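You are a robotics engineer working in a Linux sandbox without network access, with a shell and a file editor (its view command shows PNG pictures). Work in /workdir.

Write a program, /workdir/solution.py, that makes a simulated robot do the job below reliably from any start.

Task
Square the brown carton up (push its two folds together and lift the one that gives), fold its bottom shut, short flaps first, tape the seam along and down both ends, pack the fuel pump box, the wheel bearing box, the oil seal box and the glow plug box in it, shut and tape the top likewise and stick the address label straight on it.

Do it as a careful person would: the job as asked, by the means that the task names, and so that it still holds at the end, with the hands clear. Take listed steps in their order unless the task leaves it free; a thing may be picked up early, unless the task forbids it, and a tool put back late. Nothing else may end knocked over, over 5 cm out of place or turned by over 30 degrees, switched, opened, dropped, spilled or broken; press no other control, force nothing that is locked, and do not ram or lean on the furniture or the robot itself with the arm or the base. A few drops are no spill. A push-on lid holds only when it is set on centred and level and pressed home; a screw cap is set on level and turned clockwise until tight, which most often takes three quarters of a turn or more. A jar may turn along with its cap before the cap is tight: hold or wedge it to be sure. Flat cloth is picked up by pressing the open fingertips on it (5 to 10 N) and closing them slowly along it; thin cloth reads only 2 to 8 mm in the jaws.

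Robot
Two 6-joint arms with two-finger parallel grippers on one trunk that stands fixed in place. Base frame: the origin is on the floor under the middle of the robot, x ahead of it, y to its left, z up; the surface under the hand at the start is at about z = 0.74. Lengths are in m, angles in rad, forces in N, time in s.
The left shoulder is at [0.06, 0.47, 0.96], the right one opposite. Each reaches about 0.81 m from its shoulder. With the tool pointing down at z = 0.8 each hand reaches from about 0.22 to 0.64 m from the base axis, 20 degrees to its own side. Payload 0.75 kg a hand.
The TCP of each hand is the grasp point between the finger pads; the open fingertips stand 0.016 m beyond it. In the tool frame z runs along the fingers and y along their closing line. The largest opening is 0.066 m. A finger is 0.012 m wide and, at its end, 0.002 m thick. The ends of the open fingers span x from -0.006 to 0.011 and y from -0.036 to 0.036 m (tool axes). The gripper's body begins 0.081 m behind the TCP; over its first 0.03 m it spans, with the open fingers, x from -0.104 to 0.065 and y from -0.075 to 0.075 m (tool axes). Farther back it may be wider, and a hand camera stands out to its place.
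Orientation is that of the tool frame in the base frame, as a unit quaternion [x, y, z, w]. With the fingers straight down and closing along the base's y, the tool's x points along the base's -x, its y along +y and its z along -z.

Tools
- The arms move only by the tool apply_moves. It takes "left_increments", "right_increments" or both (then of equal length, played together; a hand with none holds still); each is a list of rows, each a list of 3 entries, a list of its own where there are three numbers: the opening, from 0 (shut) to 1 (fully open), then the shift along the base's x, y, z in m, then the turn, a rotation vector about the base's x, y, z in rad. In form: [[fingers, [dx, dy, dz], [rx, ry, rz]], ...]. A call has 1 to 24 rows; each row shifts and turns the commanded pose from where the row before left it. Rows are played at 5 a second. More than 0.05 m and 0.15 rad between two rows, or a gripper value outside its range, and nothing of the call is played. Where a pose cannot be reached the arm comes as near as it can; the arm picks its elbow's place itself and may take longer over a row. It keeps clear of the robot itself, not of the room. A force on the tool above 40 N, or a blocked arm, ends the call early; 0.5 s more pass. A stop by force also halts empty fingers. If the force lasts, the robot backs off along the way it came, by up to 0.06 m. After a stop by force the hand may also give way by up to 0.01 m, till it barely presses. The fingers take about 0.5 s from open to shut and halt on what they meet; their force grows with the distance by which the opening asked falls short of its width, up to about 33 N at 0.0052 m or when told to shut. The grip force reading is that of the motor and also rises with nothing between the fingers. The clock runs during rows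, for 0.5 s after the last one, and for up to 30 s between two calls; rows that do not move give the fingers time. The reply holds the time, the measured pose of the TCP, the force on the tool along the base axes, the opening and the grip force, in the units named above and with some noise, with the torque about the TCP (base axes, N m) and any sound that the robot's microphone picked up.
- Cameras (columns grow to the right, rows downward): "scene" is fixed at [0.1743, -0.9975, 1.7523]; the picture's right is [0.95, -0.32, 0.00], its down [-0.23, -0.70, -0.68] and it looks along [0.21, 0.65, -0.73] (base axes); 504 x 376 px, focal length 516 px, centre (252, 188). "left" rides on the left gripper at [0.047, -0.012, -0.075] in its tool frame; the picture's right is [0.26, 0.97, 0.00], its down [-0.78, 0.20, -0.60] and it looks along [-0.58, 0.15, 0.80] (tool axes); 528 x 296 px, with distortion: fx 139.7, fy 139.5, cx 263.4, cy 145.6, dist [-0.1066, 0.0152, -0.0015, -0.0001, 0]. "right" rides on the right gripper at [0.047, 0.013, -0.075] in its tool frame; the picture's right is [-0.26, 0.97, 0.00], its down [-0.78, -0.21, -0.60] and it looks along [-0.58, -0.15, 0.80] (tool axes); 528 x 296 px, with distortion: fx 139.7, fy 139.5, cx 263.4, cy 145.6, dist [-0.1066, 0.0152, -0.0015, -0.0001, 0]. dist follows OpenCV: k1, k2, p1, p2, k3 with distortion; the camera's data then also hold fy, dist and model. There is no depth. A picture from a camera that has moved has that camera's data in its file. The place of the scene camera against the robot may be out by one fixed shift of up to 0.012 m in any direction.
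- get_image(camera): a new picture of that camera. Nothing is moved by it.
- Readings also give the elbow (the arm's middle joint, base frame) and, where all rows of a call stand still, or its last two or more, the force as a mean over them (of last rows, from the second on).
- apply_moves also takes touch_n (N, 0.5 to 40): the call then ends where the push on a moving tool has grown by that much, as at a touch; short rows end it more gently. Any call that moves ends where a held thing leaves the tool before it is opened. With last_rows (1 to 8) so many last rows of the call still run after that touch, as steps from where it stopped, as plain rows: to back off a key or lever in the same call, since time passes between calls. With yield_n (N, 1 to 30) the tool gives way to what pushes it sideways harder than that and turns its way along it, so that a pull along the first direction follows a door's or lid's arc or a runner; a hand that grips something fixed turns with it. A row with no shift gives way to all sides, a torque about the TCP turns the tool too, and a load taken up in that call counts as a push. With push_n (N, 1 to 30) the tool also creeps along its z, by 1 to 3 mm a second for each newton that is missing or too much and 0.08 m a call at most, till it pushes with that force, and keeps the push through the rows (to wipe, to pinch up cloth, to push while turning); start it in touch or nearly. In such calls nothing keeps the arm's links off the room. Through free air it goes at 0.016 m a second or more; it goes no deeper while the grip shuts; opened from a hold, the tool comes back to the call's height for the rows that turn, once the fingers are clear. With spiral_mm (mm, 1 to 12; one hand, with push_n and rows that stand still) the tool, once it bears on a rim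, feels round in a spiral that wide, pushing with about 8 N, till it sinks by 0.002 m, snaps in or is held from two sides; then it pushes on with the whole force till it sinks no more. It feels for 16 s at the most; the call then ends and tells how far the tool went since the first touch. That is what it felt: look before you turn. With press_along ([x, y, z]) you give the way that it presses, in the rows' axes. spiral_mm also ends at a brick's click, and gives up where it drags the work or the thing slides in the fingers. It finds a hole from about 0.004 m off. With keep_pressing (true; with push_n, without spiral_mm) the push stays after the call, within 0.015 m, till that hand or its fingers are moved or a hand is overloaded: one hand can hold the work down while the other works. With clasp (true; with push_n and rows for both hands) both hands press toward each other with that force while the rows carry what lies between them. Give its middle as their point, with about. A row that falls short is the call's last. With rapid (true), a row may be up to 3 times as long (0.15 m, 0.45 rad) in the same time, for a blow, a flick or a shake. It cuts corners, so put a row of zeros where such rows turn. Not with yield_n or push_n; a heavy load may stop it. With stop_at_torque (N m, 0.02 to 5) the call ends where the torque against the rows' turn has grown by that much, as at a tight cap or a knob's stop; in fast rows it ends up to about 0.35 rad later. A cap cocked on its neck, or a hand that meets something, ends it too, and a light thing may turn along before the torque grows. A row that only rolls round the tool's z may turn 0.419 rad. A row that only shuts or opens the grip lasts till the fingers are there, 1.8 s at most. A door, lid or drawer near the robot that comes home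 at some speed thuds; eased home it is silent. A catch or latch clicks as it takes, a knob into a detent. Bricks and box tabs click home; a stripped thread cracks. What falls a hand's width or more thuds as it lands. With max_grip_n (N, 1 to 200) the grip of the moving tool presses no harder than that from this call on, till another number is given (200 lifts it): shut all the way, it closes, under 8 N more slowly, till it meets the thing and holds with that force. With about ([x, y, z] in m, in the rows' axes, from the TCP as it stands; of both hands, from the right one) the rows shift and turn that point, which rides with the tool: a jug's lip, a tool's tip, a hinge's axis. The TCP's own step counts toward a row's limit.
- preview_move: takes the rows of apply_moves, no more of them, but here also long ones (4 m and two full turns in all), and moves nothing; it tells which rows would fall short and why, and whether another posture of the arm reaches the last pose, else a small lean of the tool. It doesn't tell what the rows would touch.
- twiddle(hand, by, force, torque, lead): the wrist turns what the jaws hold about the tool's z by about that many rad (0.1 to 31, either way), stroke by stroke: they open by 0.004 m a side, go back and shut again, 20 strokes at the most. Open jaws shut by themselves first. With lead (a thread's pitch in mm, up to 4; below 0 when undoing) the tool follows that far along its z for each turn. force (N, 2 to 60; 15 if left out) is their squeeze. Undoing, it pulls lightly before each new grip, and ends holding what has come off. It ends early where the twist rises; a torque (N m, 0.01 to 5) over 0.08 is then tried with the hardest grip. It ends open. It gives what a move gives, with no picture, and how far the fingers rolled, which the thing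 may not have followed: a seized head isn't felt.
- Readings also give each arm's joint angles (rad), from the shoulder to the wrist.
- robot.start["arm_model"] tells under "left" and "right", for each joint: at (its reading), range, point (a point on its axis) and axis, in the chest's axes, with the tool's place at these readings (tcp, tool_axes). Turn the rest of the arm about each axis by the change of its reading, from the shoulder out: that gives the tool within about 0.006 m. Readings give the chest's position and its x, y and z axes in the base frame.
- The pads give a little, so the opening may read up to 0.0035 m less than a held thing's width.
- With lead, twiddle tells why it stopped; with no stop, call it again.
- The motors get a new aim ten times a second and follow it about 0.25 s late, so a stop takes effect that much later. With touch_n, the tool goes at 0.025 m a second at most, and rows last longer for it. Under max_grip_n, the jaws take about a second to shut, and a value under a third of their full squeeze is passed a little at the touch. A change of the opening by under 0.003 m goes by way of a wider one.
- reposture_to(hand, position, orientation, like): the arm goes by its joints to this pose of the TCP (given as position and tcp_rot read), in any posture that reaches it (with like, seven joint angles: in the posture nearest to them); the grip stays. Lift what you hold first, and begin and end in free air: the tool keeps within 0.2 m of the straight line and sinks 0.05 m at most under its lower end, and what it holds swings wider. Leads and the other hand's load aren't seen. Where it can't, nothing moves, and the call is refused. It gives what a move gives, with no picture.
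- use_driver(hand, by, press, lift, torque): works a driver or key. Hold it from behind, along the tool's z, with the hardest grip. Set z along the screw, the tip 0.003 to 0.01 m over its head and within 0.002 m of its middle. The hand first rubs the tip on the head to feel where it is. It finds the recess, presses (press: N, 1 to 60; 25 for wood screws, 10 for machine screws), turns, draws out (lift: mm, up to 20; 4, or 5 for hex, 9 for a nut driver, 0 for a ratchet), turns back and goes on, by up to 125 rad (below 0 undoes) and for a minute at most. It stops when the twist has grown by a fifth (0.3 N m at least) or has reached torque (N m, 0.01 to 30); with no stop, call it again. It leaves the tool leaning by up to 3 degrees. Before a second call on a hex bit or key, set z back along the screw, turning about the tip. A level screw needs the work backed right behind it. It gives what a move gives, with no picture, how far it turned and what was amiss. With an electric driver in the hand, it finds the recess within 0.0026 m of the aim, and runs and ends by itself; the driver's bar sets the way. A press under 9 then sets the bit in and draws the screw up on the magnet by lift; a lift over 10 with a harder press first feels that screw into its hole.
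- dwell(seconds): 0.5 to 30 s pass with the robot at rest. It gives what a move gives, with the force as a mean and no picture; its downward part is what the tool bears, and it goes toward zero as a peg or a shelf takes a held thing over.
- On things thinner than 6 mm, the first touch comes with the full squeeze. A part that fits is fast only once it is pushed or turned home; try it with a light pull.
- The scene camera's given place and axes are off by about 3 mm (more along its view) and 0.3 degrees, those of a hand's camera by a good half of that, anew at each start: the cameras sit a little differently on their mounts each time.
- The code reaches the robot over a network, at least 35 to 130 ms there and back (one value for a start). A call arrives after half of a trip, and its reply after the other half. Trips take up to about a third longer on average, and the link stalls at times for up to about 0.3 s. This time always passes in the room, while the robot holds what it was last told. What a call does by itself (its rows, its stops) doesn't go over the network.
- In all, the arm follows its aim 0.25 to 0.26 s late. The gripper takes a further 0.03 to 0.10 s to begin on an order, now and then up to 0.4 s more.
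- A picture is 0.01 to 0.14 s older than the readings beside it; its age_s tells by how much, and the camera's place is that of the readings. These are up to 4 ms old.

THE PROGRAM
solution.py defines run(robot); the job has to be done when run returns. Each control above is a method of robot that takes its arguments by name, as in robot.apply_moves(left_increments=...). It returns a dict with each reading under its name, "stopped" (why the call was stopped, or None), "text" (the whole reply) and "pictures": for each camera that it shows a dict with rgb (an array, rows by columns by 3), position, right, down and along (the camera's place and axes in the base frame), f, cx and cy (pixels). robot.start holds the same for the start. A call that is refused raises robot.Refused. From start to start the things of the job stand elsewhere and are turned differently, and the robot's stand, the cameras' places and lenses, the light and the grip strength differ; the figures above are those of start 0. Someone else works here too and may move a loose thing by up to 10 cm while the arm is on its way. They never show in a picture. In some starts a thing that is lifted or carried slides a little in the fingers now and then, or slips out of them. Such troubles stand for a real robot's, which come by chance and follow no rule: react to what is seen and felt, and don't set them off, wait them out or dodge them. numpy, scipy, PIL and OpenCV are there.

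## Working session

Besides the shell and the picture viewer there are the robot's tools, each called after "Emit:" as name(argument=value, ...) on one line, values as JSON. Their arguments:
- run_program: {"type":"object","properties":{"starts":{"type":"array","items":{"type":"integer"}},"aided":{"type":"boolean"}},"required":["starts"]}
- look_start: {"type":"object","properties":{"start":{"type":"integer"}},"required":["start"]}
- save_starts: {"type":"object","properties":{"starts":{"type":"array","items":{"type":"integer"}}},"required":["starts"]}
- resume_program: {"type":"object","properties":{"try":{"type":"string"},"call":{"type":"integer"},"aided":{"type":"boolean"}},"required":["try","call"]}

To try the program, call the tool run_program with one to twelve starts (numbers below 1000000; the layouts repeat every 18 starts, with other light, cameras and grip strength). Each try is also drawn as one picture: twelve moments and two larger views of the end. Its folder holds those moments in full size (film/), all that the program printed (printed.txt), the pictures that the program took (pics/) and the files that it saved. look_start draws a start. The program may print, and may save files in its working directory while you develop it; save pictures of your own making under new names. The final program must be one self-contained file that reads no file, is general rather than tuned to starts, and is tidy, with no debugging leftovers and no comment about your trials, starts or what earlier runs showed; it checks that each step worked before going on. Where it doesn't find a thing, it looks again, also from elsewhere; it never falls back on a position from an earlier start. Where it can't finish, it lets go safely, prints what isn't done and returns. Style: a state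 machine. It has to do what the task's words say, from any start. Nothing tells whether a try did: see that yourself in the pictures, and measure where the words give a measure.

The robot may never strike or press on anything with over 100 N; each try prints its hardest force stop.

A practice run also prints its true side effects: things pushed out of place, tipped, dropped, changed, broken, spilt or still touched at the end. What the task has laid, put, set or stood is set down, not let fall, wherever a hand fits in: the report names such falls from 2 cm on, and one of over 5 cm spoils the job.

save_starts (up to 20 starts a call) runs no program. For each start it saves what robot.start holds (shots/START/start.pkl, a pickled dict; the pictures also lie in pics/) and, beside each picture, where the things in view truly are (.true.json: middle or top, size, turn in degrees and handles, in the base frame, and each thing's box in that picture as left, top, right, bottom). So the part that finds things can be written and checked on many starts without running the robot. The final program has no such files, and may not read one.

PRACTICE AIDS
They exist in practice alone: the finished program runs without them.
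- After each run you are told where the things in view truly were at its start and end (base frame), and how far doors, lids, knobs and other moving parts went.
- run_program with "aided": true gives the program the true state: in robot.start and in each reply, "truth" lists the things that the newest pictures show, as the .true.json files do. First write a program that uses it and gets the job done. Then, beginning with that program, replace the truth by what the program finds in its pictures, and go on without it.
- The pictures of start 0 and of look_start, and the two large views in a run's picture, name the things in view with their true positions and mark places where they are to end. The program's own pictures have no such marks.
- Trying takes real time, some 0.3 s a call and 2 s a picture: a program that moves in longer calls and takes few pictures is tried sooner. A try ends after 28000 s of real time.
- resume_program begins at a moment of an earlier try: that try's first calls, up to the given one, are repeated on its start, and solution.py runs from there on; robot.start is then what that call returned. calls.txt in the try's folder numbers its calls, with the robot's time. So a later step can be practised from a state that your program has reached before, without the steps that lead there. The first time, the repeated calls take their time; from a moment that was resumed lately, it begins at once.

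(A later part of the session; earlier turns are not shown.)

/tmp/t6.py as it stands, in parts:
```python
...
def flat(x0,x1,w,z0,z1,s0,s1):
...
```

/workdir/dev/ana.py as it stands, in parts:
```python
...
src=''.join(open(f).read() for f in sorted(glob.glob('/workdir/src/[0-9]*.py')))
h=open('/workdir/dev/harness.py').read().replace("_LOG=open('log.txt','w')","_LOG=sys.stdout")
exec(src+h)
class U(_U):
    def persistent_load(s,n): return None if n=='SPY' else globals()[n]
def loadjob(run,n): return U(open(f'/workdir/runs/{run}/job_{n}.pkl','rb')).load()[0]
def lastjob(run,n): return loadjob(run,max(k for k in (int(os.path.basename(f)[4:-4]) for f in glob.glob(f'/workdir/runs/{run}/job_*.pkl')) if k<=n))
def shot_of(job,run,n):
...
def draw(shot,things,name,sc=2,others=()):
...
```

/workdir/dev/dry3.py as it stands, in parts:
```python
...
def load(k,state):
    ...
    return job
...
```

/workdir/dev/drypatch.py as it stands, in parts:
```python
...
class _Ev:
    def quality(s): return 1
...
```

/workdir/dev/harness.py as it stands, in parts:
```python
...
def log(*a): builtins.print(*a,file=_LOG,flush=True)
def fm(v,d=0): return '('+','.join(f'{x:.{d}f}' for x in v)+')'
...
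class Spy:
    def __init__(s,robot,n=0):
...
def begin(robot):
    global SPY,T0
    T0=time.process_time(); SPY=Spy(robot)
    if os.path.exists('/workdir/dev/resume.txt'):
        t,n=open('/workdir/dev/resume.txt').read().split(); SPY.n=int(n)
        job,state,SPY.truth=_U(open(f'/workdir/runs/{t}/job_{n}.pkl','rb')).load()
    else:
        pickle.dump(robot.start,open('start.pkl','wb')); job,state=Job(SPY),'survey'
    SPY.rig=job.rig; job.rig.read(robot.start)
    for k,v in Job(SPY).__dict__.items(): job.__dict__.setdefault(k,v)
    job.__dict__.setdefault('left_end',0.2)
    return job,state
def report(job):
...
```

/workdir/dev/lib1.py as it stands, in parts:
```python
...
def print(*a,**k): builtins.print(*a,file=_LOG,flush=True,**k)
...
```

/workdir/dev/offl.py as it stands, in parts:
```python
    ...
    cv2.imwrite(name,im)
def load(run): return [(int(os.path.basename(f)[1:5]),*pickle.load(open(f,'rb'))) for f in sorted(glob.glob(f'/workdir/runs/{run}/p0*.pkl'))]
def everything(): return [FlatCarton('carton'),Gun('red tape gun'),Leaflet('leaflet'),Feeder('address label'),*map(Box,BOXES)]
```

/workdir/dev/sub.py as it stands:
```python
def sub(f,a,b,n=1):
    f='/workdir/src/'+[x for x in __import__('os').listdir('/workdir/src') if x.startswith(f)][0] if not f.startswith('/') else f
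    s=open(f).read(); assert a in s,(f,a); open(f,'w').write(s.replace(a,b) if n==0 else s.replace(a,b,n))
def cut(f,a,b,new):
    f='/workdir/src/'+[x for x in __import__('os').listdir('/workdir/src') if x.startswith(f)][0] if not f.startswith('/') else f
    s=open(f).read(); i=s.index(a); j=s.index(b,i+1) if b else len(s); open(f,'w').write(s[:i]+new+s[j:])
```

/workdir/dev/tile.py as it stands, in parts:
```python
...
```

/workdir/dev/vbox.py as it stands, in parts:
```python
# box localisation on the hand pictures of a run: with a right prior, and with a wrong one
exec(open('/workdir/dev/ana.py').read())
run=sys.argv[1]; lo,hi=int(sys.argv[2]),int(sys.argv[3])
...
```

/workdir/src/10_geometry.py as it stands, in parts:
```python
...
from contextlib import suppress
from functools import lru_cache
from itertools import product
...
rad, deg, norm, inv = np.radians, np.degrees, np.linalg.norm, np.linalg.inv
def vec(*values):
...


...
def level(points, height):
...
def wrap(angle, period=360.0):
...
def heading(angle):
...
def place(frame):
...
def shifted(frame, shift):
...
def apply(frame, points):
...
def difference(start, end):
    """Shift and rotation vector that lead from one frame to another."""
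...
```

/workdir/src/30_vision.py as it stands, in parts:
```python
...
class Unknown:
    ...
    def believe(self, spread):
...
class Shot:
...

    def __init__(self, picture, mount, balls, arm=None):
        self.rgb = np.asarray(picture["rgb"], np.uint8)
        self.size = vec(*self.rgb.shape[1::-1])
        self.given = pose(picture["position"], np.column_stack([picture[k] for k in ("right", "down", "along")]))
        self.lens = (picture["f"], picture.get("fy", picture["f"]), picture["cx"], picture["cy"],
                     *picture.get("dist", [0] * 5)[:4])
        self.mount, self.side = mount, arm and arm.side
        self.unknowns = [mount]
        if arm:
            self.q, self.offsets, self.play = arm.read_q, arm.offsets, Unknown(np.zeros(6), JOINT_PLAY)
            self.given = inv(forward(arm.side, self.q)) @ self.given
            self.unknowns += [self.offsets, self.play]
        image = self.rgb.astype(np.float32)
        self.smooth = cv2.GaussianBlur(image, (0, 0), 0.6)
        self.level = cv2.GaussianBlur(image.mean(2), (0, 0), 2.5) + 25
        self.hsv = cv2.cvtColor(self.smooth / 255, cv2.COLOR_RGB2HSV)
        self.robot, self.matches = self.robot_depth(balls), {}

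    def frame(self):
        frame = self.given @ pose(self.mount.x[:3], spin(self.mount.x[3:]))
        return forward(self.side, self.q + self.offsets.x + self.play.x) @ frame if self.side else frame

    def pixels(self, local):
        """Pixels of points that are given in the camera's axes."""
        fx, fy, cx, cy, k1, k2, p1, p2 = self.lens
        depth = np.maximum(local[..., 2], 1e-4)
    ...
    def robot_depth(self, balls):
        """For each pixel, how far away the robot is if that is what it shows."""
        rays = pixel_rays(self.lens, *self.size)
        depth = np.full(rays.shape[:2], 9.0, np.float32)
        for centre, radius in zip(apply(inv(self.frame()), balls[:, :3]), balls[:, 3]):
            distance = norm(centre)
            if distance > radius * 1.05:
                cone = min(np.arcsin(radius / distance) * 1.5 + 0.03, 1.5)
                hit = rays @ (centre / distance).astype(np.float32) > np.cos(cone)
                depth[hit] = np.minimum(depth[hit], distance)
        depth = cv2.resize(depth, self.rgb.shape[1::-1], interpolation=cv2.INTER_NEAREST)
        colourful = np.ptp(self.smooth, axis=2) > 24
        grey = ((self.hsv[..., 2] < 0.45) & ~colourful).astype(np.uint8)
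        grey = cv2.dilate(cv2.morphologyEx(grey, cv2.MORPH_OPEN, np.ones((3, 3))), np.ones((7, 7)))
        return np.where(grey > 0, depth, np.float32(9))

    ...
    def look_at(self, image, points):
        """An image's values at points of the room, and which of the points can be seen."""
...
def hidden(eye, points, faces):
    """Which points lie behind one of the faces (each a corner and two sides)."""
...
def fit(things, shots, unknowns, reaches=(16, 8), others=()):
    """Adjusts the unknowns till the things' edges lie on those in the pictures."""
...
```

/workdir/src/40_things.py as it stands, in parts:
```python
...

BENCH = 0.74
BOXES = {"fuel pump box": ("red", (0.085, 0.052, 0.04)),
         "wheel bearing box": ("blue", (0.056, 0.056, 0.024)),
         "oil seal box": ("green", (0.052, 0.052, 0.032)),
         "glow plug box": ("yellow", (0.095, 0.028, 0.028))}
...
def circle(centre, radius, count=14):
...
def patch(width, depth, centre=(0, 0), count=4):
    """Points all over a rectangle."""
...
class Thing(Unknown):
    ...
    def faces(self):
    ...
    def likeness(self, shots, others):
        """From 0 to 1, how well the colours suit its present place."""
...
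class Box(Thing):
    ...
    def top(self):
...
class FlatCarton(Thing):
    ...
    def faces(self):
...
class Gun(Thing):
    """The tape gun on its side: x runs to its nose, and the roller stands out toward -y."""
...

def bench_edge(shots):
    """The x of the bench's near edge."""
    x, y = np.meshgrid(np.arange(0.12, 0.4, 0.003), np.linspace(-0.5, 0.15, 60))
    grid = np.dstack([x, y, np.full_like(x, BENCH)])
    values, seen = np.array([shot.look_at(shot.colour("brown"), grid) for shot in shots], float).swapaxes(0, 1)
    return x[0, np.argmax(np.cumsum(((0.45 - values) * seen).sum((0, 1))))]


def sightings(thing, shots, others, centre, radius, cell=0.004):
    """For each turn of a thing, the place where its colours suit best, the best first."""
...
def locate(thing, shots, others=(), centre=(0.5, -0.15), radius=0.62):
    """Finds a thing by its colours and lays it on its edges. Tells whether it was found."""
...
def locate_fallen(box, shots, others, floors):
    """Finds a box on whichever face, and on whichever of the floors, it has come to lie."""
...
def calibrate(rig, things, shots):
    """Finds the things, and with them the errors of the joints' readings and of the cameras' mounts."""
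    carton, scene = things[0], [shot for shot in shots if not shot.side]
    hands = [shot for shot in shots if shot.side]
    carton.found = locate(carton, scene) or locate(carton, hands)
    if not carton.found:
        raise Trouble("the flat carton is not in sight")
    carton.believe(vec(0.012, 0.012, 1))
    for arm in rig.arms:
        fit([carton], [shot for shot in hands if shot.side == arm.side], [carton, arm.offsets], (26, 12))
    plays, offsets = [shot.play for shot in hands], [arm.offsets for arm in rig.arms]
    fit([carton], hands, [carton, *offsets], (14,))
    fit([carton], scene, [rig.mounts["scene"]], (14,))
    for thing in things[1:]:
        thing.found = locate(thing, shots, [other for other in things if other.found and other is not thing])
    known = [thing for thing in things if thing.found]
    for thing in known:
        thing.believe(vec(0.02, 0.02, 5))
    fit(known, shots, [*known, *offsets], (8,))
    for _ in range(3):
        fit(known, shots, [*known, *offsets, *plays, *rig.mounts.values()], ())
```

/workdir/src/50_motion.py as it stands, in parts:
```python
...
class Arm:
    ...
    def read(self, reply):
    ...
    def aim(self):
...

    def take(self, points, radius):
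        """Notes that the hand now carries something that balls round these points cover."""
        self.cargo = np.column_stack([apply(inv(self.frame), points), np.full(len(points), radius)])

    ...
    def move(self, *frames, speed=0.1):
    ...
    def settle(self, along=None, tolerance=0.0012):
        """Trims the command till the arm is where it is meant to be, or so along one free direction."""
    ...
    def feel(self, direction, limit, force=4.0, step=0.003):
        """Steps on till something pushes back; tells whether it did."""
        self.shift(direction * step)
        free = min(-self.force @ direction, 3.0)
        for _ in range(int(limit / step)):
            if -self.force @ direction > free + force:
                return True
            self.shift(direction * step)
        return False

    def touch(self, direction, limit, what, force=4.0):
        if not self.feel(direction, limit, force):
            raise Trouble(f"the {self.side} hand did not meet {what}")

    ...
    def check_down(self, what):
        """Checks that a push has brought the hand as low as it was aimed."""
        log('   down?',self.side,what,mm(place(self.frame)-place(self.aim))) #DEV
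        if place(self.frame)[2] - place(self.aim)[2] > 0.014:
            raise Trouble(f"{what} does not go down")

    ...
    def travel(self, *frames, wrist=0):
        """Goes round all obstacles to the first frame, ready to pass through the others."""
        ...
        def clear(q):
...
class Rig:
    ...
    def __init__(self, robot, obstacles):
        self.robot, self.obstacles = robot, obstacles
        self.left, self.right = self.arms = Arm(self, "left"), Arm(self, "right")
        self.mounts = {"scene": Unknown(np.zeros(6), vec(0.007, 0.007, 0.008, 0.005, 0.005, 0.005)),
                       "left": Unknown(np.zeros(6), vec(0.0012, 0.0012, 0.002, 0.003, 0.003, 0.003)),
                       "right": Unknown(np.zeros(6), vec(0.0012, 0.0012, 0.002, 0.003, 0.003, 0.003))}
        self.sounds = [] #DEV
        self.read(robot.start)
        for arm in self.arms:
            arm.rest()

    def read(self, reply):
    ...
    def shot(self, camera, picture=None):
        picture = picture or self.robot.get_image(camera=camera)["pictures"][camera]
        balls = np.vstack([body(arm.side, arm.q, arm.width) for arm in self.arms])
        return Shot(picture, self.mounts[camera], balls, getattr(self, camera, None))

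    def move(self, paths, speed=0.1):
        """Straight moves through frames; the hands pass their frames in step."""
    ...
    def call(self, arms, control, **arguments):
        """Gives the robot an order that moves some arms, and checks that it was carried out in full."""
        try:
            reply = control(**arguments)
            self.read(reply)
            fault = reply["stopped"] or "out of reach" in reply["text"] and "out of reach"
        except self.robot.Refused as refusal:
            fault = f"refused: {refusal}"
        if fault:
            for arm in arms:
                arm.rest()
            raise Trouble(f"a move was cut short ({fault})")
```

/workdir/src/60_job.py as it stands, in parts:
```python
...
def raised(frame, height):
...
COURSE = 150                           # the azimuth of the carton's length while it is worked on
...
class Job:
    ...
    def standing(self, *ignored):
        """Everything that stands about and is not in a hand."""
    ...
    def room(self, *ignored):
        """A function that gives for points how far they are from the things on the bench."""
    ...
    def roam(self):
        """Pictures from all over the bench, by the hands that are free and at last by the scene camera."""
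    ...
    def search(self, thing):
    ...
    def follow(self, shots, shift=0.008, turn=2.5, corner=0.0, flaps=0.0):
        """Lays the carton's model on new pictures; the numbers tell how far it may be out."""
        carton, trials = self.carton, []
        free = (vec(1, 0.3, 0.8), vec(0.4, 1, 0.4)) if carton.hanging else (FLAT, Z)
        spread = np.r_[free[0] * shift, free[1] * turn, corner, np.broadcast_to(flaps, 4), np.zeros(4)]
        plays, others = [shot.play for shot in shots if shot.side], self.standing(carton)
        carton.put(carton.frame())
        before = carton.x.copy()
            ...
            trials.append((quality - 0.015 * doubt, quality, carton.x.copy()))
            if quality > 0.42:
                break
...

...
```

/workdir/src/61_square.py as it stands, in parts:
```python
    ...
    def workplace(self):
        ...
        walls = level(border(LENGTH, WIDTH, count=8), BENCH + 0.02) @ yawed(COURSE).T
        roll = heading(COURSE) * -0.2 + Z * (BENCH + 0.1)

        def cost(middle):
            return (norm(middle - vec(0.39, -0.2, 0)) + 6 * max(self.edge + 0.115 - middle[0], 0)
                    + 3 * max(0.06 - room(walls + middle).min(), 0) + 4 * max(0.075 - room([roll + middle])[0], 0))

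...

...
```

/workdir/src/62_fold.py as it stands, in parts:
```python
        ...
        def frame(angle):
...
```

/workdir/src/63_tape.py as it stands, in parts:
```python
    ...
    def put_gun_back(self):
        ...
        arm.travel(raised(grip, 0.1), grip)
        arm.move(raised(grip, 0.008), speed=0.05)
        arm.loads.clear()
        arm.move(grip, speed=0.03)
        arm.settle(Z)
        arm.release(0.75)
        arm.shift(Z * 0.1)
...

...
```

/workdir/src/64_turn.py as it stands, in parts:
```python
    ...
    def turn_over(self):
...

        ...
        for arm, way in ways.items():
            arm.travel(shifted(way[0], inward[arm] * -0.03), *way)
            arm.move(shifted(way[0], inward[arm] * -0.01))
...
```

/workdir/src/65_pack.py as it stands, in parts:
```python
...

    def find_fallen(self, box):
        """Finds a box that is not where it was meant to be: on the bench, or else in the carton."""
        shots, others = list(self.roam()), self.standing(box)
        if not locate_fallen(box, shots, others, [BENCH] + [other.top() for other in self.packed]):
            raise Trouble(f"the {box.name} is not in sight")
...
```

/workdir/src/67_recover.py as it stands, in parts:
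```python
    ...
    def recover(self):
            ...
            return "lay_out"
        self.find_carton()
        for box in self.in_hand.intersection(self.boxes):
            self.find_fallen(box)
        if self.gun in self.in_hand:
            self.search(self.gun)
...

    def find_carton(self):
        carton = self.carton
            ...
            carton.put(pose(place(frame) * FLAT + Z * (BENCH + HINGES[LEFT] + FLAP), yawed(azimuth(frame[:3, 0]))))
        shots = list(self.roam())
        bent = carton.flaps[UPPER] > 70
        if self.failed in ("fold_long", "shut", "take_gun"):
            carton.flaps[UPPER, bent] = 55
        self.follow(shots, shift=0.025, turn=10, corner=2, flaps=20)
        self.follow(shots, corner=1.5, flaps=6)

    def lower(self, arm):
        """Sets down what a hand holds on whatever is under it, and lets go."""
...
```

View /workdir/v/out.png

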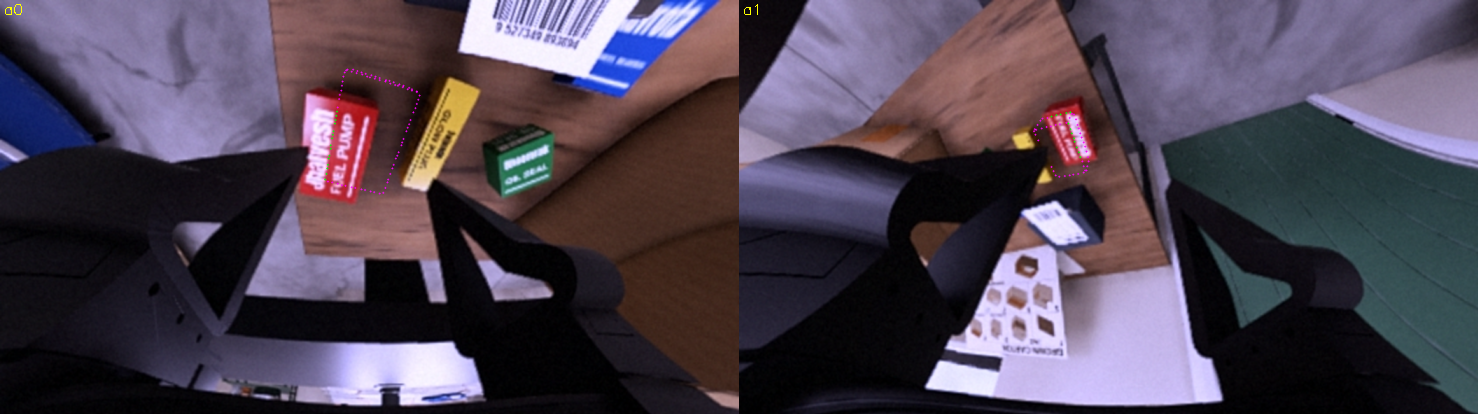

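```bash
cd /workdir; ls shots | wc -l; cat > /tmp/c.py <<'E'
exec(open('/workdir/dev/ana.py').read())
import collections
rows=[]
done=set()
for run in sorted(glob.glob('runs/0[89][35]_start*')):
    run=os.path.basename(run)
    if run[4:] in done: continue
    js=sorted(int(os.path.basename(f)[4:-4]) for f in glob.glob(f'runs/{run}/job_*.pkl'))
    if not js or js[0]>60: continue
    done.add(run[4:]); job=loadjob(run,js[0]); D=collections.defaultdict(list)
    for f in sorted(glob.glob(f'runs/{run}/p0*.pkl')):
        n=int(os.path.basename(f)[1:5])
        if n>js[0]: break
        s=shot_of(job,run,n); faces=np.concatenate([t.faces() for t in job.things if t.found])
        P={'bench':level(patch(0.35,0.7,(0.48,-0.25),25),BENCH),'tan':apply(job.flat.frame(),level(patch(.3,.2,count=10),.012)),'white':apply(job.feeder.frame(),level(patch(.06,.1,count=8),.077)),'gunred':apply(job.gun.frame(),level(patch(.1,.008,Gun.HANDLE[:2],6),.046)),'orange':apply(job.gun.frame(),level(circle(Gun.ROLL,.047)[:,0,:2],.055))}
        for b in job.boxes: P[BOXES[b.name][0]]=apply(b.frame(),level(patch(*b.size[:2]*0.8,count=7),b.size[2]+.001))
        for k,p in P.items():
            v,ok=s.look_at(s.smooth,p[None]); ok=ok[0]&~hidden(place(s.frame()),p,faces)
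            if k=='bench': ok&=job.room()(p)>0.02
            D[s.side or 'scene',k]+=list(v[0][ok])
    for cam in('scene','left','right'):
        r={}
        for k in P:
            v=np.array(D[cam,k])
            if len(v)>8:
                if k=='white': v=v[v.sum(1)>=np.median(v.sum(1))]
                elif k in('red','green','blue','yellow'): sat=np.ptp(v,axis=1)/v.max(1); v=v[sat>=np.median(sat)]
                r[k]=np.median(v,0)
        rows.append((run[4:],cam,r))
pickle.dump(rows,open('/tmp/col.pkl','wb'))
hs=lambda v:cv2.cvtColor(np.float32(v/255)[None,None],cv2.COLOR_RGB2HSV)[0,0]
for mode in('raw','bench-balanced'):
  print(mode)
  nom=np.exp(np.median([np.log(r['bench']/r['bench'][1]) for _,_,r in rows if 'bench' in r],0))
  for k in P:
    V=np.array([r[k]*(1 if mode=='raw' else nom/(r['bench']/r['bench'][1])) for _,_,r in rows if k in r and 'bench' in r]); H=np.array([hs(v) for v in V]); H[:,0]=wrap(H[:,0]-H[0,0])+H[0,0]
    q=lambda x,d:'/'.join(f'{a:.{d}f}' for a in np.percentile(x,[0,10,50,90,100]))
    print(f'{k:7s} n{len(V)} hue',q(H[:,0],0),' sat',q(H[:,1],2),' val',q(H[:,2],2),' R/G',q(V[:,0]/V[:,1],2))
print(nom)
E
python3 /tmp/c.py
```

```text
18
raw
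bench   n51 hue 4/26/27/29/31  sat 0.32/0.47/0.52/0.56/0.58  val 0.43/0.52/0.58/0.66/0.77  R/G 1.28/1.32/1.39/1.46/1.50
tan     n51 hue -8/32/35/38/43  sat 0.17/0.34/0.42/0.46/0.49  val 0.58/0.72/0.79/0.89/0.98  R/G 1.10/1.15/1.21/1.26/1.32
white   n51 hue 87/193/379/406/435  sat 0.00/0.00/0.02/0.07/0.10  val 0.76/0.91/0.98/1.00/1.00  R/G 0.94/0.97/1.00/1.03/1.05
gunred  n42 hue -36/3/4/11/16  sat 0.40/0.48/0.72/0.76/0.79  val 0.41/0.55/0.80/0.94/0.98  R/G 1.52/1.69/2.98/3.48/3.72
orange  n45 hue 9/28/34/37/39  sat 0.40/0.54/0.67/0.72/0.74  val 0.70/0.75/0.85/0.95/1.00  R/G 1.29/1.33/1.41/1.55/1.69
red     n50 hue -15/4/6/9/12  sat 0.35/0.43/0.51/0.61/0.69  val 0.64/0.71/0.82/0.93/0.97  R/G 1.44/1.63/1.81/2.19/2.74
blue    n51 hue 218/219/220/223/230  sat 0.43/0.48/0.62/0.71/0.79  val 0.46/0.58/0.70/0.80/0.95  R/G 0.44/0.56/0.66/0.77/0.86
green   n51 hue 99/116/126/136/165  sat 0.25/0.32/0.40/0.49/0.62  val 0.41/0.46/0.58/0.69/0.75  R/G 0.38/0.51/0.60/0.72/0.79
yellow  n51 hue 43/45/47/52/53  sat 0.61/0.64/0.69/0.73/0.76  val 0.58/0.74/0.81/0.94/0.98  R/G 1.08/1.10/1.17/1.21/1.27
bench-balanced
bench   n51 hue 27/27/27/27/27  sat 0.52/0.52/0.52/0.52/0.52  val 0.41/0.50/0.58/0.66/0.80  R/G 1.39/1.39/1.39/1.39/1.39
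tan     n51 hue 33/34/35/36/37  sat 0.37/0.39/0.41/0.43/0.45  val 0.55/0.70/0.78/0.89/1.02  R/G 1.17/1.19/1.21/1.23/1.24
white   n51 hue -106/11/50/215/224  sat 0.00/0.01/0.03/0.06/0.25  val 0.77/0.91/0.96/1.02/1.07  R/G 0.97/0.98/1.00/1.03/1.07
gunred  n42 hue -24/3/4/11/16  sat 0.41/0.49/0.71/0.75/0.76  val 0.41/0.53/0.79/0.92/1.00  R/G 1.50/1.69/2.96/3.42/3.49
orange  n45 hue 22/28/34/36/37  sat 0.54/0.58/0.68/0.70/0.73  val 0.67/0.76/0.86/0.97/1.00  R/G 1.34/1.37/1.41/1.50/1.62
red     n50 hue 3/5/7/9/12  sat 0.35/0.46/0.51/0.58/0.67  val 0.61/0.70/0.82/0.92/1.00  R/G 1.44/1.66/1.82/2.11/2.67
blue    n51 hue 217/219/221/222/227  sat 0.43/0.48/0.61/0.72/0.79  val 0.48/0.59/0.68/0.77/0.87  R/G 0.45/0.56/0.67/0.77/0.82
green   n51 hue 103/119/127/131/134  sat 0.26/0.32/0.39/0.49/0.61  val 0.41/0.46/0.58/0.69/0.75  R/G 0.39/0.51/0.61/0.70/0.78
yellow  n51 hue 44/46/48/50/53  sat 0.63/0.66/0.69/0.73/0.74  val 0.56/0.72/0.83/0.92/1.01  R/G 1.08/1.12/1.17/1.20/1.22
[1.3939437  1.         0.67105085]
```

```bash
cd /workdir; cat > dev/moved.py <<'E'
"""when did things truly move? moved.py run name..."""
import pickle,glob,sys,os,re,numpy as np
run=sys.argv[1]; marks=[(int(m[1]),m[0]) for m in re.findall(r'=== (\w+) at call (\d+)',open(f'/workdir/runs/{run}/log.txt').read())]
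last={}
for f in sorted(glob.glob(f'/workdir/runs/{run}/p0*.pkl')+glob.glob(f'/workdir/runs/{run}/p1*.pkl')):
    n=int(os.path.basename(f)[1:5])
    for t in pickle.load(open(f,'rb'))[2] or []:
        if any(w in t['name'] for w in sys.argv[2:]) and 'centre' in t:
            c=np.array(t['centre']); p=last.get(t['name'])
            if p is not None and np.linalg.norm(c-p[0])>0.0015: print(t['name'],p[1],n,[s for k,s in marks if k<n][-1],(c*1000).round(),((c-p[0])*1000).round(),t.get('yaw'))
            if p is None or np.linalg.norm(c-p[0])>0.0015: last[t['name']]=(c,n)
            else: last[t['name']]=(p[0],n)
E
for s in 0 1 2 8 9 11 12 14 15 16 17; do echo "-- $s"; python3 dev/moved.py 093_start$s leaflet feeder; done; grep -E "GUN|^   tape|follow_gun" 093_start11/log.txt runs/093_start11/log.txt 2>/dev/null | cut -d: -f2- | head -12 | cut -c1-180
```

```text
-- 0
-- 1
-- 2
-- 8
-- 9
leaflet 57 215 shut [ 679. -189.  873.] [3. 1. 0.] -80.0
-- 11
-- 12
leaflet 96 258 shut [ 681. -202.  873.] [7. 1. 0.] -103.0
-- 14
-- 15
-- 16
-- 17
  follow_gun #242 x(-0,-1,4)(0,56,0) truth-est centre(-6,-3,-3) handle(-6,-3,-4) tilt14 roller in carton(-379,215,-74) o(382,-194,866)
  follow_gun #248 x(1,-1,-3)(1,55,1) truth-est centre(-5,-0,1) handle(-6,1,1) tilt89 roller in carton(-163,-0,-49) o(382,-195,866)
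   GUN on wall #263  carton(-126,0,-61) o(382,-195,866) T0.92 w22.7 0 set()
   GUN on top #279  carton(-73,-6,10) o(382,-195,866) T-0.53 w21.7 3 {'rip'}
   GUN half #282  carton(14,-4,11) o(382,-195,866) T0.19 w21.7 5 {'rip'}
   GUN end #298  carton(91,1,18) o(382,-194,866) T0.46 w22.6 8 {'rip'}
   GUN past #302  carton(145,5,-15) o(382,-194,866) T-0.33 w21.7 9 {'rip'}
   GUN near wall #308  carton(122,-0,-25) o(382,-194,866) T-0.81 w22.2 9 {'rip'}
   GUN down #311  carton(121,-2,-81) o(382,-194,866) T-0.80 w22.4 9 {'rip'}
   GUN cut #314  carton(136,8,-69) o(382,-194,866) T-0.74 w23.0 9 {'rip'}
   tape ##########################################################.......
  follow_gun #362 x(4,-1,3)(0,55,0) truth-est centre(-6,-4,-3) handle(-6,-3,-5) tilt12 roller in carton(-393,217,-64) o(384,-188,866)
```

```bash
cd /workdir; for s in 0 8 14; do grep -E "GUN (end|past|near|down|cut)" runs/093_start$s/log.txt | sed 's/o([^)]*)//; s/{.*//; s/set()//; s/GUN//; s/carton//' | tr -s ' ' | paste - - - - - | cut -c1-260; done; grep -E "===" runs/093_start11/log.txt | sed -n 9,16p; cat > /tmp/a.py <<'E'
import pickle,glob,cv2,os
fs=[f for f in sorted(glob.glob('/workdir/runs/093_start11/p0*.pkl')) if 310<int(f[-8:-4])<345]
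for f in fs:
    c,p,_,_=pickle.load(open(f,'rb')); print(f[-8:-4],c,end='; '); cv2.imwrite(f'/workdir/v/a{f[-7:-4]}.png',p['rgb'][...,::-1])
E
python3 /tmp/a.py
```

```text
 end #271 (85,-6,15) T0.94 w22.0 8 	 past #275 (139,-1,-15) T-0.37 w21.7 9 	 near wall #279 (124,-7,-22) T-0.91 w21.8 11 	 down #282 (123,-10,-77) T-0.90 w21.8 12 	 cut #285 (135,-9,-66) T-0.87 w22.3 12 
 end #781 (95,-4,13) T0.69 w21.8 21 	 past #785 (138,-4,-14) T-0.37 w21.7 22 	 near wall #788 (126,-4,-26) T-0.91 w21.8 23 	 down #791 (126,-5,-79) T-0.99 w22.0 25 	 cut #794 (139,-5,-67) T-0.78 w22.6 25 
 end #299 (91,2,15) T0.50 w22.3 8 	 past #303 (144,8,-10) T-0.34 w21.7 9 	 near wall #310 (118,-0,-30) T-0.95 w22.9 10 	 down #313 (120,-1,-83) T-1.04 w22.9 11 	 cut #316 (136,6,-70) T-0.90 w23.6 11 
 end #826 (92,2,18) T0.55 w22.6 20 	 past #830 (144,7,-15) T-0.35 w21.7 21 	 near wall #837 (120,-2,-33) T-0.89 w22.9 22 	 down #840 (120,-2,-86) T-0.92 w22.9 24 	 cut #843 (139,-9,-71) T-0.97 w23.2 24 
 end #276 (90,3,13) T0.48 w22.2 8 	 past #280 (139,6,-11) T-0.35 w21.9 8 	 near wall #287 (120,1,-31) T-0.98 w23.1 9 	 down #290 (119,5,-85) T-0.92 w23.4 10 	 cut #293 (134,5,-67) T-0.72 w24.0 10 
 end #797 (95,-2,14) T0.63 w22.2 19 	 past #801 (149,-3,-12) T-0.37 w21.9 20 	 near wall #809 (123,-5,-31) T-0.90 w22.8 21 	 down #812 (124,-5,-83) T-0.93 w22.8 23 	 cut #815 (138,-13,-69) T-0.93 w23.7 23 
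=== take_gun at call 220 t=315 cpu=25
=== tape at call 242 t=345 cpu=27
=== put_gun_back at call 322 t=429 cpu=30
=== check_tape at call 335 t=450 cpu=31
=== take_gun at call 343 t=474 cpu=32
=== tape at call 362 t=495 cpu=35
=== put_gun_back at call 443 t=584 cpu=37
=== check_tape at call 452 t=602 cpu=38
0311 scene; 0313 left; 0314 scene; 0334 right; 0335 scene; 0339 right; 0342 right; 0343 scene; 
```

```bash
cd /workdir; python3 - <<'E'
import cv2,numpy as np
a=cv2.imread('v/a342.png'); b=cv2.imread('v/a313.png'); c=cv2.imread('v/a343.png')
cv2.imwrite('v/out.png',np.hstack([cv2.resize(a[0:250,110:420],None,fx=2,fy=2),cv2.resize(b[0:250,110:420],None,fx=2,fy=2)]))
E
```

```text
(no output)
```

View /workdir/v/out.png

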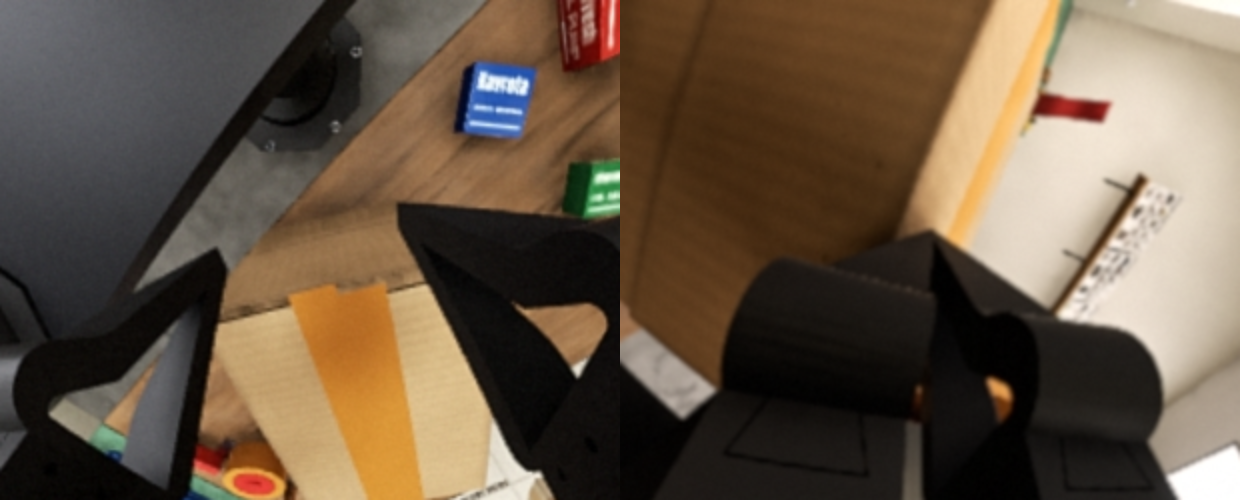

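```bash
cd /workdir; cat > dev/track.py <<'E'
"""worst tracker errors by state"""
import glob,re,sys,os,collections,numpy as np
n=sys.argv[1]; D=collections.defaultdict(list)
for d in glob.glob(f'/workdir/runs/{n}_*'):
    st='';i=0;w='';up=''
    for l in open(d+'/log.txt'):
        if l.startswith('==='): st=l.split()[1]; i=0; up='^' if st=='spread' else up
        if ' wide ' in l: w='w'
        m=re.search(r'follow #(\d+) .*\| q([\d.]+) e\((.*?)\) r\((.*?)\) th(\S+) U\((.*?)\)',l)
        if m:
            f=lambda s:np.abs(np.array(s.split(','),float)).max()
            D[up+st+str(i if st!='pack' else '')].append((float(m[2]),f(m[3]),f(m[4]),abs(float(m[5])),f(m[6]),d.split('start')[-1]+'#'+m[1]+w)); i+=1; w=''
for k,v in D.items():
    a=np.array([x[:5] for x in v]); print(f'{k:14s} n{len(v)} q {a[:,0].min():.2f}/{np.median(a[:,0]):.2f}',*[f"{t} {np.median(a[:,j]):.0f}/{a[:,j].max():.0f}({v[a[:,j].argmax()][5]})" for j,t in((1,'e'),(2,'r'),(3,'th'),(4,'U'))],'wide',sum(x[5][-1]=='w' for x in v))
E
python3 dev/track.py 093; python3 - <<'E'
import pickle,numpy as np
c=pickle.load(open('/workdir/runs/093_start15/calls.pkl','rb'))
for x in c:
    if 977<=x[0]<=982: print(x[0],x[1],x[6].round(2),x[8].round(2),x[5].round(3))
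E
```

```text
square_up0     n12 q 0.47/0.50 e 4/6(17#78) r 1/2(9#98) th 1/2(8#99) U 1/4(15#96) wide 0
square_up1     n12 q 0.52/0.53 e 4/5(16#89) r 0/1(8#115) th 1/1(1#118) U 1/3(8#115) wide 0
stand_up0      n12 q 0.49/0.52 e 4/5(2#96w) r 0/1(1#127) th 0/1(1#127) U 1/3(16#96) wide 1
stand_up1      n12 q 0.48/0.50 e 4/6(16#100) r 0/1(16#100) th 0/1(1#131) U 1/2(12#161) wide 0
stand_up2      n12 q 0.47/0.50 e 4/6(2#108) r 0/1(5#134) th 0/1(1#139) U 2/3(8#134) wide 0
fold_short0    n12 q 0.51/0.56 e 4/6(2#121) r 0/1(5#147) th 0/0(1#154) U 2/2(1#154) wide 0
fold_short1    n12 q 0.55/0.57 e 4/6(2#131) r 0/1(9#154) th 0/0(1#166) U 1/2(1#166) wide 0
fold_long0     n12 q 0.55/0.56 e 4/5(2#155) r 0/1(15#178) th 0/0(1#190) U 1/1(1#190) wide 0
shut0          n12 q 0.40/0.46 e 4/6(14#207w) r 0/2(12#258w) th 0/1(12#258w) U 4/5(1#227) wide 2
check_tape0    n13 q 0.39/0.41 e 4/6(2#308w) r 0/1(2#308w) th 0/2(1#345w) U 0/0(1#345w) wide 11
turn_over0     n11 q 0.52/0.55 e 3/7(2#342) r 0/1(1#380) th 1/1(1#380) U 2/3(1#380) wide 0
^spread0       n11 q 0.48/0.50 e 4/7(2#351) r 1/1(1#389) th 1/2(11#503) U 2/3(1#389) wide 0
^spread1       n11 q 0.52/0.55 e 4/7(16#387) r 0/1(8#412) th 0/1(5#403) U 1/3(11#526) wide 0
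^pack          n80 q 0.43/0.52 e 3/7(16#597) r 0/0(1#463) th 0/1(8#603) U 1/3(9#529) wide 0
^fold_short0   n10 q 0.53/0.57 e 4/6(16#809) r 0/1(17#646) th 0/0(1#821) U 1/2(8#684) wide 0
^fold_short1   n10 q 0.56/0.58 e 4/6(16#824) r 0/1(9#688) th 0/0(1#837) U 2/2(16#824) wide 0
^fold_long0    n10 q 0.53/0.58 e 4/5(2#777) r 0/0(1#863) th 1/1(1#863) U 1/2(8#719) wide 0
^shut0         n10 q 0.43/0.46 e 4/5(16#884) r 0/1(15#878) th 0/1(1#897) U 2/4(16#884) wide 0
^check_tape0   n10 q 0.39/0.41 e 3/7(2#924w) r 0/1(15#1035w) th 2/2(2#924w) U 0/0(1#999w) wide 10
^lay_label0    n10 q 0.39/0.41 e 5/6(15#1056) r 0/1(8#892w) th 1/2(2#944w) U 0/0(1#1019) wide 6
^check_label0  n10 q 0.39/0.41 e 4/6(2#972w) r 0/1(8#922w) th 1/2(2#972w) U 0/0(1#1046w) wide 7
^recover0      n10 q 0.49/0.49 e 5/5(5#471) r 0/0(5#471) th 0/0(5#471) U 2/2(5#471) wide 0
977 apply_moves [-0.32  0.46  2.36  2.42  0.48  0.33] [-0.33  0.46  2.36  2.42  0.49  0.32] [0. 0. 0. 0. 0. 0.]
978 apply_moves [-0.32  0.46  2.36  2.42  0.48  0.33] [-0.33  0.46  2.35  2.43  0.5   0.31] [-0.     0.007 -0.001  0.008  0.004 -0.009]
979 apply_moves [-0.32  0.46  2.36  2.42  0.48  0.33] [-0.33  0.47  2.35  2.44  0.51  0.3 ] [-0.     0.017 -0.003  0.017  0.012 -0.021]
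980 apply_moves [-0.32  0.46  2.36  2.42  0.48  0.33] [-0.33  0.48  2.34  2.46  0.52  0.28] [-0.001  0.029 -0.004  0.027  0.019 -0.033]
981 apply_moves [-0.32  0.46  2.36  2.42  0.48  0.33] [-0.33  0.48  2.34  2.46  0.53  0.28] [-0.001  0.038 -0.005  0.034  0.025 -0.041]
982 apply_moves [-0.32  0.46  2.36  2.42  0.48  0.33] [-0.33  0.48  2.34  2.46  0.53  0.28] [-0.001  0.038 -0.005  0.034  0.025 -0.041]
```

```bash
cd /workdir; grep -E "again .* moved ([1-9][0-9]|inf)" runs/093_*/log.txt runs/085_*/log.txt | grep -v start5/ | awk '{print $1,$3,$4,$5,$(NF-3),$NF}' | sed 's/runs\///; s/\/log.txt://' | tr '\n' ';'; cat > /tmp/e.py <<'E'
exec(open('/workdir/dev/sub.py').read())
sub('60','if quality > 0.42:','if quality > 0.385:')
# white balance
sub('10','import lru_cache','import cached_property, lru_cache')
sub('30','def __init__(self, picture, mount, balls, arm=None):','def __init__(self, picture, mount, gains, balls, arm=None):')
sub('30','self.mount, self.side = mount, arm and arm.side','self.mount, self.gains, self.side = mount, gains, arm and arm.side')
sub('30','''        self.hsv = cv2.cvtColor(self.smooth / 255, cv2.COLOR_RGB2HSV)
        self.robot, self.matches = self.robot_depth(balls), {}
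''','''        self.robot, self.matches = self.robot_depth(balls), {}

    @cached_property
    def hsv(self):
        """Its colours with the camera's cast taken out."""
        image = self.smooth * self.gains
        image = np.where(self.smooth > 248, image.max(2, keepdims=True), image)
        return cv2.cvtColor((image / 255).astype(np.float32), cv2.COLOR_RGB2HSV)
''')
sub('30','(self.hsv[..., 2] < 0.45)','(self.smooth.max(2) < 115)')
sub('40','''def bench_edge(shots):''','''def white_balance(shots):
    """Gains that give the bench its usual colour in the pictures of one camera."""
    grid = level(patch(0.4, 0.7, (0.52, -0.25), 30), BENCH)[None]
    colours = np.vstack([values[seen] for values, seen in (shot.look_at(shot.smooth, grid) for shot in shots)]) + 1
    darker = colours[colours.sum(1) <= np.median(colours.sum(1))]
    return np.clip(WOOD / np.median(darker / darker[:, 1:2], 0), 0.7, 1.4)


def bench_edge(shots):''')
sub('40','BENCH = 0.74\n','BENCH = 0.74\nWOOD = vec(1.39, 1, 0.67)                            # the bench\'s red and blue against its green\n')
sub('40','''    carton, scene = things[0]''','''    for camera, gains in rig.gains.items():
        gains[:] = white_balance([shot for shot in shots if (shot.side or "scene") == camera])
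    log('   gains',*[fm(g,2) for g in rig.gains.values()]) #DEV
    carton, scene = things[0]''')
sub('50','''        self.sounds = [] #DEV
''','''        self.gains = {camera: np.ones(3) for camera in self.mounts}
        self.sounds = [] #DEV
''')
sub('50','self.mounts[camera], balls','self.mounts[camera], self.gains[camera], balls')
sub('/workdir/dev/harness.py',"    job.__dict__.setdefault('left_end',0.2)\n","    job.__dict__.setdefault('left_end',0.2); job.rig.__dict__.setdefault('gains',{c:np.ones(3) for c in job.rig.mounts})\n")
sub('/workdir/dev/ana.py',"def loadjob(run,n): return U(open(f'/workdir/runs/{run}/job_{n}.pkl','rb')).load()[0]","def loadjob(run,n):\n    j=U(open(f'/workdir/runs/{run}/job_{n}.pkl','rb')).load()[0]; j.rig.__dict__.setdefault('gains',{c:np.ones(3) for c in j.rig.mounts}); return j")
# feel
cut('50','        self.shift(direction * step)\n        free','    def touch(','''        self.shift(direction * step)
        free, lag = min(-self.force @ direction, 3.0), self.lag(direction)
        for _ in range(int(limit / step)):
            if -self.force @ direction > free + force or self.lag(direction) > lag + 0.012:
                return True
            self.shift(direction * step)
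        return False

''')
sub('50','''    def take(self, points''','''    def lag(self, direction):
        """How far the hand stays behind its aim."""
        return (place(self.aim) - place(self.frame)) @ direction

    def take(self, points''')
sub('50','if place(self.frame)[2] - place(self.aim)[2] > 0.014:','if self.lag(-Z) > 0.014:')
sub('50','''            fault = reply["stopped"] or "out of reach" in reply["text"] and "out of reach"
''','''            short = "out of reach" in reply["text"] and any(arm.astray() for arm in arms)
            fault = reply["stopped"] or short and "out of reach"
''')
sub('50','''    def take(self, points''','''    def astray(self):
        shift, swing = difference(self.frame, self.aim)
        return norm(shift) > 0.025 or norm(swing) > 0.12

    def take(self, points''')
# gun back
sub('63','''        arm.move(raised(grip, 0.008), speed=0.05)
        arm.loads.clear()
        arm.move(grip, speed=0.03)
        arm.settle(Z)
''','''        arm.move(raised(grip, 0.03))
        arm.settle()
        arm.move(raised(grip, 0.008), speed=0.05)
        arm.loads.clear()
        arm.move(grip, speed=0.03)
''')
# workplace
sub('61','roll = heading(COURSE) * -0.2 + Z * (BENCH + 0.1)','roll = heading(COURSE) * -0.2 + Z * (BENCH + 0.14)')
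sub('61','6 * max(self.edge + 0.115 - middle[0], 0)','6 * max(max(self.edge + 0.115, 0.362) - middle[0], 0)')
sub('64','arm.travel(shifted(way[0], inward[arm] * -0.03), *way)','arm.travel(shifted(way[0], inward[arm] * -0.024), *way)')
# recovery
sub('67','''        self.find_carton()
        for box in self.in_hand.intersection(self.boxes):
            self.find_fallen(box)
''','''        shots = list(self.roam())
        self.find_carton(shots)
        for box in self.boxes:
            if box in self.in_hand:
                self.find_fallen(box, shots)
            elif box not in self.packed:
                locate(box, shots, self.standing(box))
''')
sub('67','def find_carton(self):','def find_carton(self, shots):')
sub('67','        shots = list(self.roam())\n        bent','        bent')
sub('65','def find_fallen(self, box):','def find_fallen(self, box, shots):')
sub('65','''        shots, others = list(self.roam()), self.standing(box)
        if not locate_fallen(box, shots, others, [BENCH] + [other.top() for other in self.packed]):''','''        if not locate_fallen(box, shots, self.standing(box), [BENCH] + [other.top() for other in self.packed]):''')
E
python3 /tmp/e.py; cat > /tmp/c2.py <<'E'
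exec(open('/workdir/dev/ana.py').read())
rows=pickle.load(open('/tmp/col.pkl','rb')); R={(a,b):r for a,b,r in rows}; E=[]
for run in sorted(glob.glob('runs/093_start*')):
    run=os.path.basename(run); n0=min(int(os.path.basename(f)[4:-4]) for f in glob.glob(f'runs/{run}/job_*.pkl')); job=loadjob(run,n0)
    for a in job.rig.arms: a.offsets.x[:]=0
    S=[shot_of(job,run,n) for n in (int(os.path.basename(f)[1:5]) for f in sorted(glob.glob(f'runs/{run}/p00*.pkl'))) if n<=n0]
    for c in('scene','left','right'):
        g=white_balance([s for s in S if (s.side or 'scene')==c]); b=R[run[4:],c]['bench']; E.append(b*g/b[1])
        if abs(g-1).max()>0.1: print(run,c,g.round(2),E[-1].round(2))
print(np.percentile(E,[0,10,50,90,100],axis=0).round(2))
E
python3 /tmp/c2.py
```

```text
093_start0 #811 tape gun 10 err(1,-1,0);093_start1 #633 wheel bearing 82 err(-3,0,-0);093_start12 #49 brown carton 16 err(2,3,-0);093_start16 #545 fuel pump 18 err(-18,21,79);093_start16 #550 fuel pump 24 err(-4,4,-0);093_start9 #328 tape gun 16 err(2,-0,1);085_start10 #46 brown carton 11 err(0,2,0);085_start10 #61 brown carton 10 err(1,2,0);085_start10 #415 fuel pump 50 err(11,23,-90);085_start10 #425 fuel pump 23 err(-1,1,0);085_start12 #44 brown carton 68 err(3,2,0);085_start2 #524 oil seal 15 err(-6,-0,-0);085_start3 #198 tape gun 10 err(-6,-3,1);085_start6 #299 tape gun 12 err(-6,-3,1);085_start7 #441 fuel pump 24 err(-10,21,-1);085_start7 #444 fuel pump 23 err(3,2,-0);093_start5 left [0.97 1.   0.7 ] [1.38 1.   0.68]
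[[1.37 1.   0.67]
 [1.37 1.   0.67]
 [1.38 1.   0.67]
 [1.39 1.   0.68]
 [1.4  1.   0.68]]
```

```bash
cd /workdir; grep -B6 -A4 "again #545" runs/093_start16/log.txt | cut -c1-150; cat > /tmp/a.py <<'E'
exec(open('/workdir/dev/ana.py').read())
for i,(run,n) in enumerate((('093_start16',545),('085_start10',415))):
    job=loadjob(run,n); box=job.boxes[0]; s=shot_of(job,run,n); draw(s,[box],f'v/a{i}.png',others=job.standing(box))
    t=[t for t in pickle.load(open(f'runs/{run}/p{n:04d}.pkl','rb'))[2] if 'pump' in t['name']][0]; print(box.size,box.x,box.quality,box.likeness([s],job.standing(box)),t['centre'],t['yaw'],t['size'])
    print([(round(m,2),x.round(3)) for m,x in sightings(box,[s],job.standing(box),box.x,0.13)[:3]])
    box.x=vec(*t['centre'][:2],t['yaw']); box.believe(vec(.004,.004,3)); print(fit([box],[s],[box],(16,8),job.standing(box)).quality(),box.likeness([s],job.standing(box)),box.x)
E
python3 /tmp/a.py; python3 dev/tile.py out 2 0.7 v/a0.png v/a1.png
```

```text
   fallen fuel pump box (0.04, 0.052, 0.085) 0.74 0.38 (355,51) 148.32459101060843
   fallen fuel pump box (0.085, 0.04, 0.052) 0.74 0.40 (355,44) 145.07833866114973
=== pack at call 536 t=747 cpu=57
   hop fuel pump box left tilt15 (346,10,740)
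  again #538 fuel pump box moved 2 q0.43 at(353,43)132 err(-9,6,-3)
  again #539 fuel pump box moved 0 q0.43 at(353,43)132 err(-9,6,-3)
  again #545 fuel pump box moved 18 q0.36 at(344,58)214 err(-18,21,79)
  again #546 fuel pump box moved 1 q0.34 at(344,59)212 err(-18,22,77)
=== pack at call 546 t=760 cpu=60
   hop fuel pump box left tilt0 (346,10,740)
  again #550 fuel pump box moved 24 q0.48 at(365,48)301 err(-4,4,-0)Traceback (most recent call last):
  File "/tmp/a.py", line 3, in <module>
    job=loadjob(run,n); box=job.boxes[0]; s=shot_of(job,run,n); draw(s,[box],f'v/a{i}.png',others=job.standing(box))
  File "<string>", line 9, in loadjob
FileNotFoundError: [Errno 2] No such file or directory: '/workdir/runs/093_start16/job_545.pkl'
```

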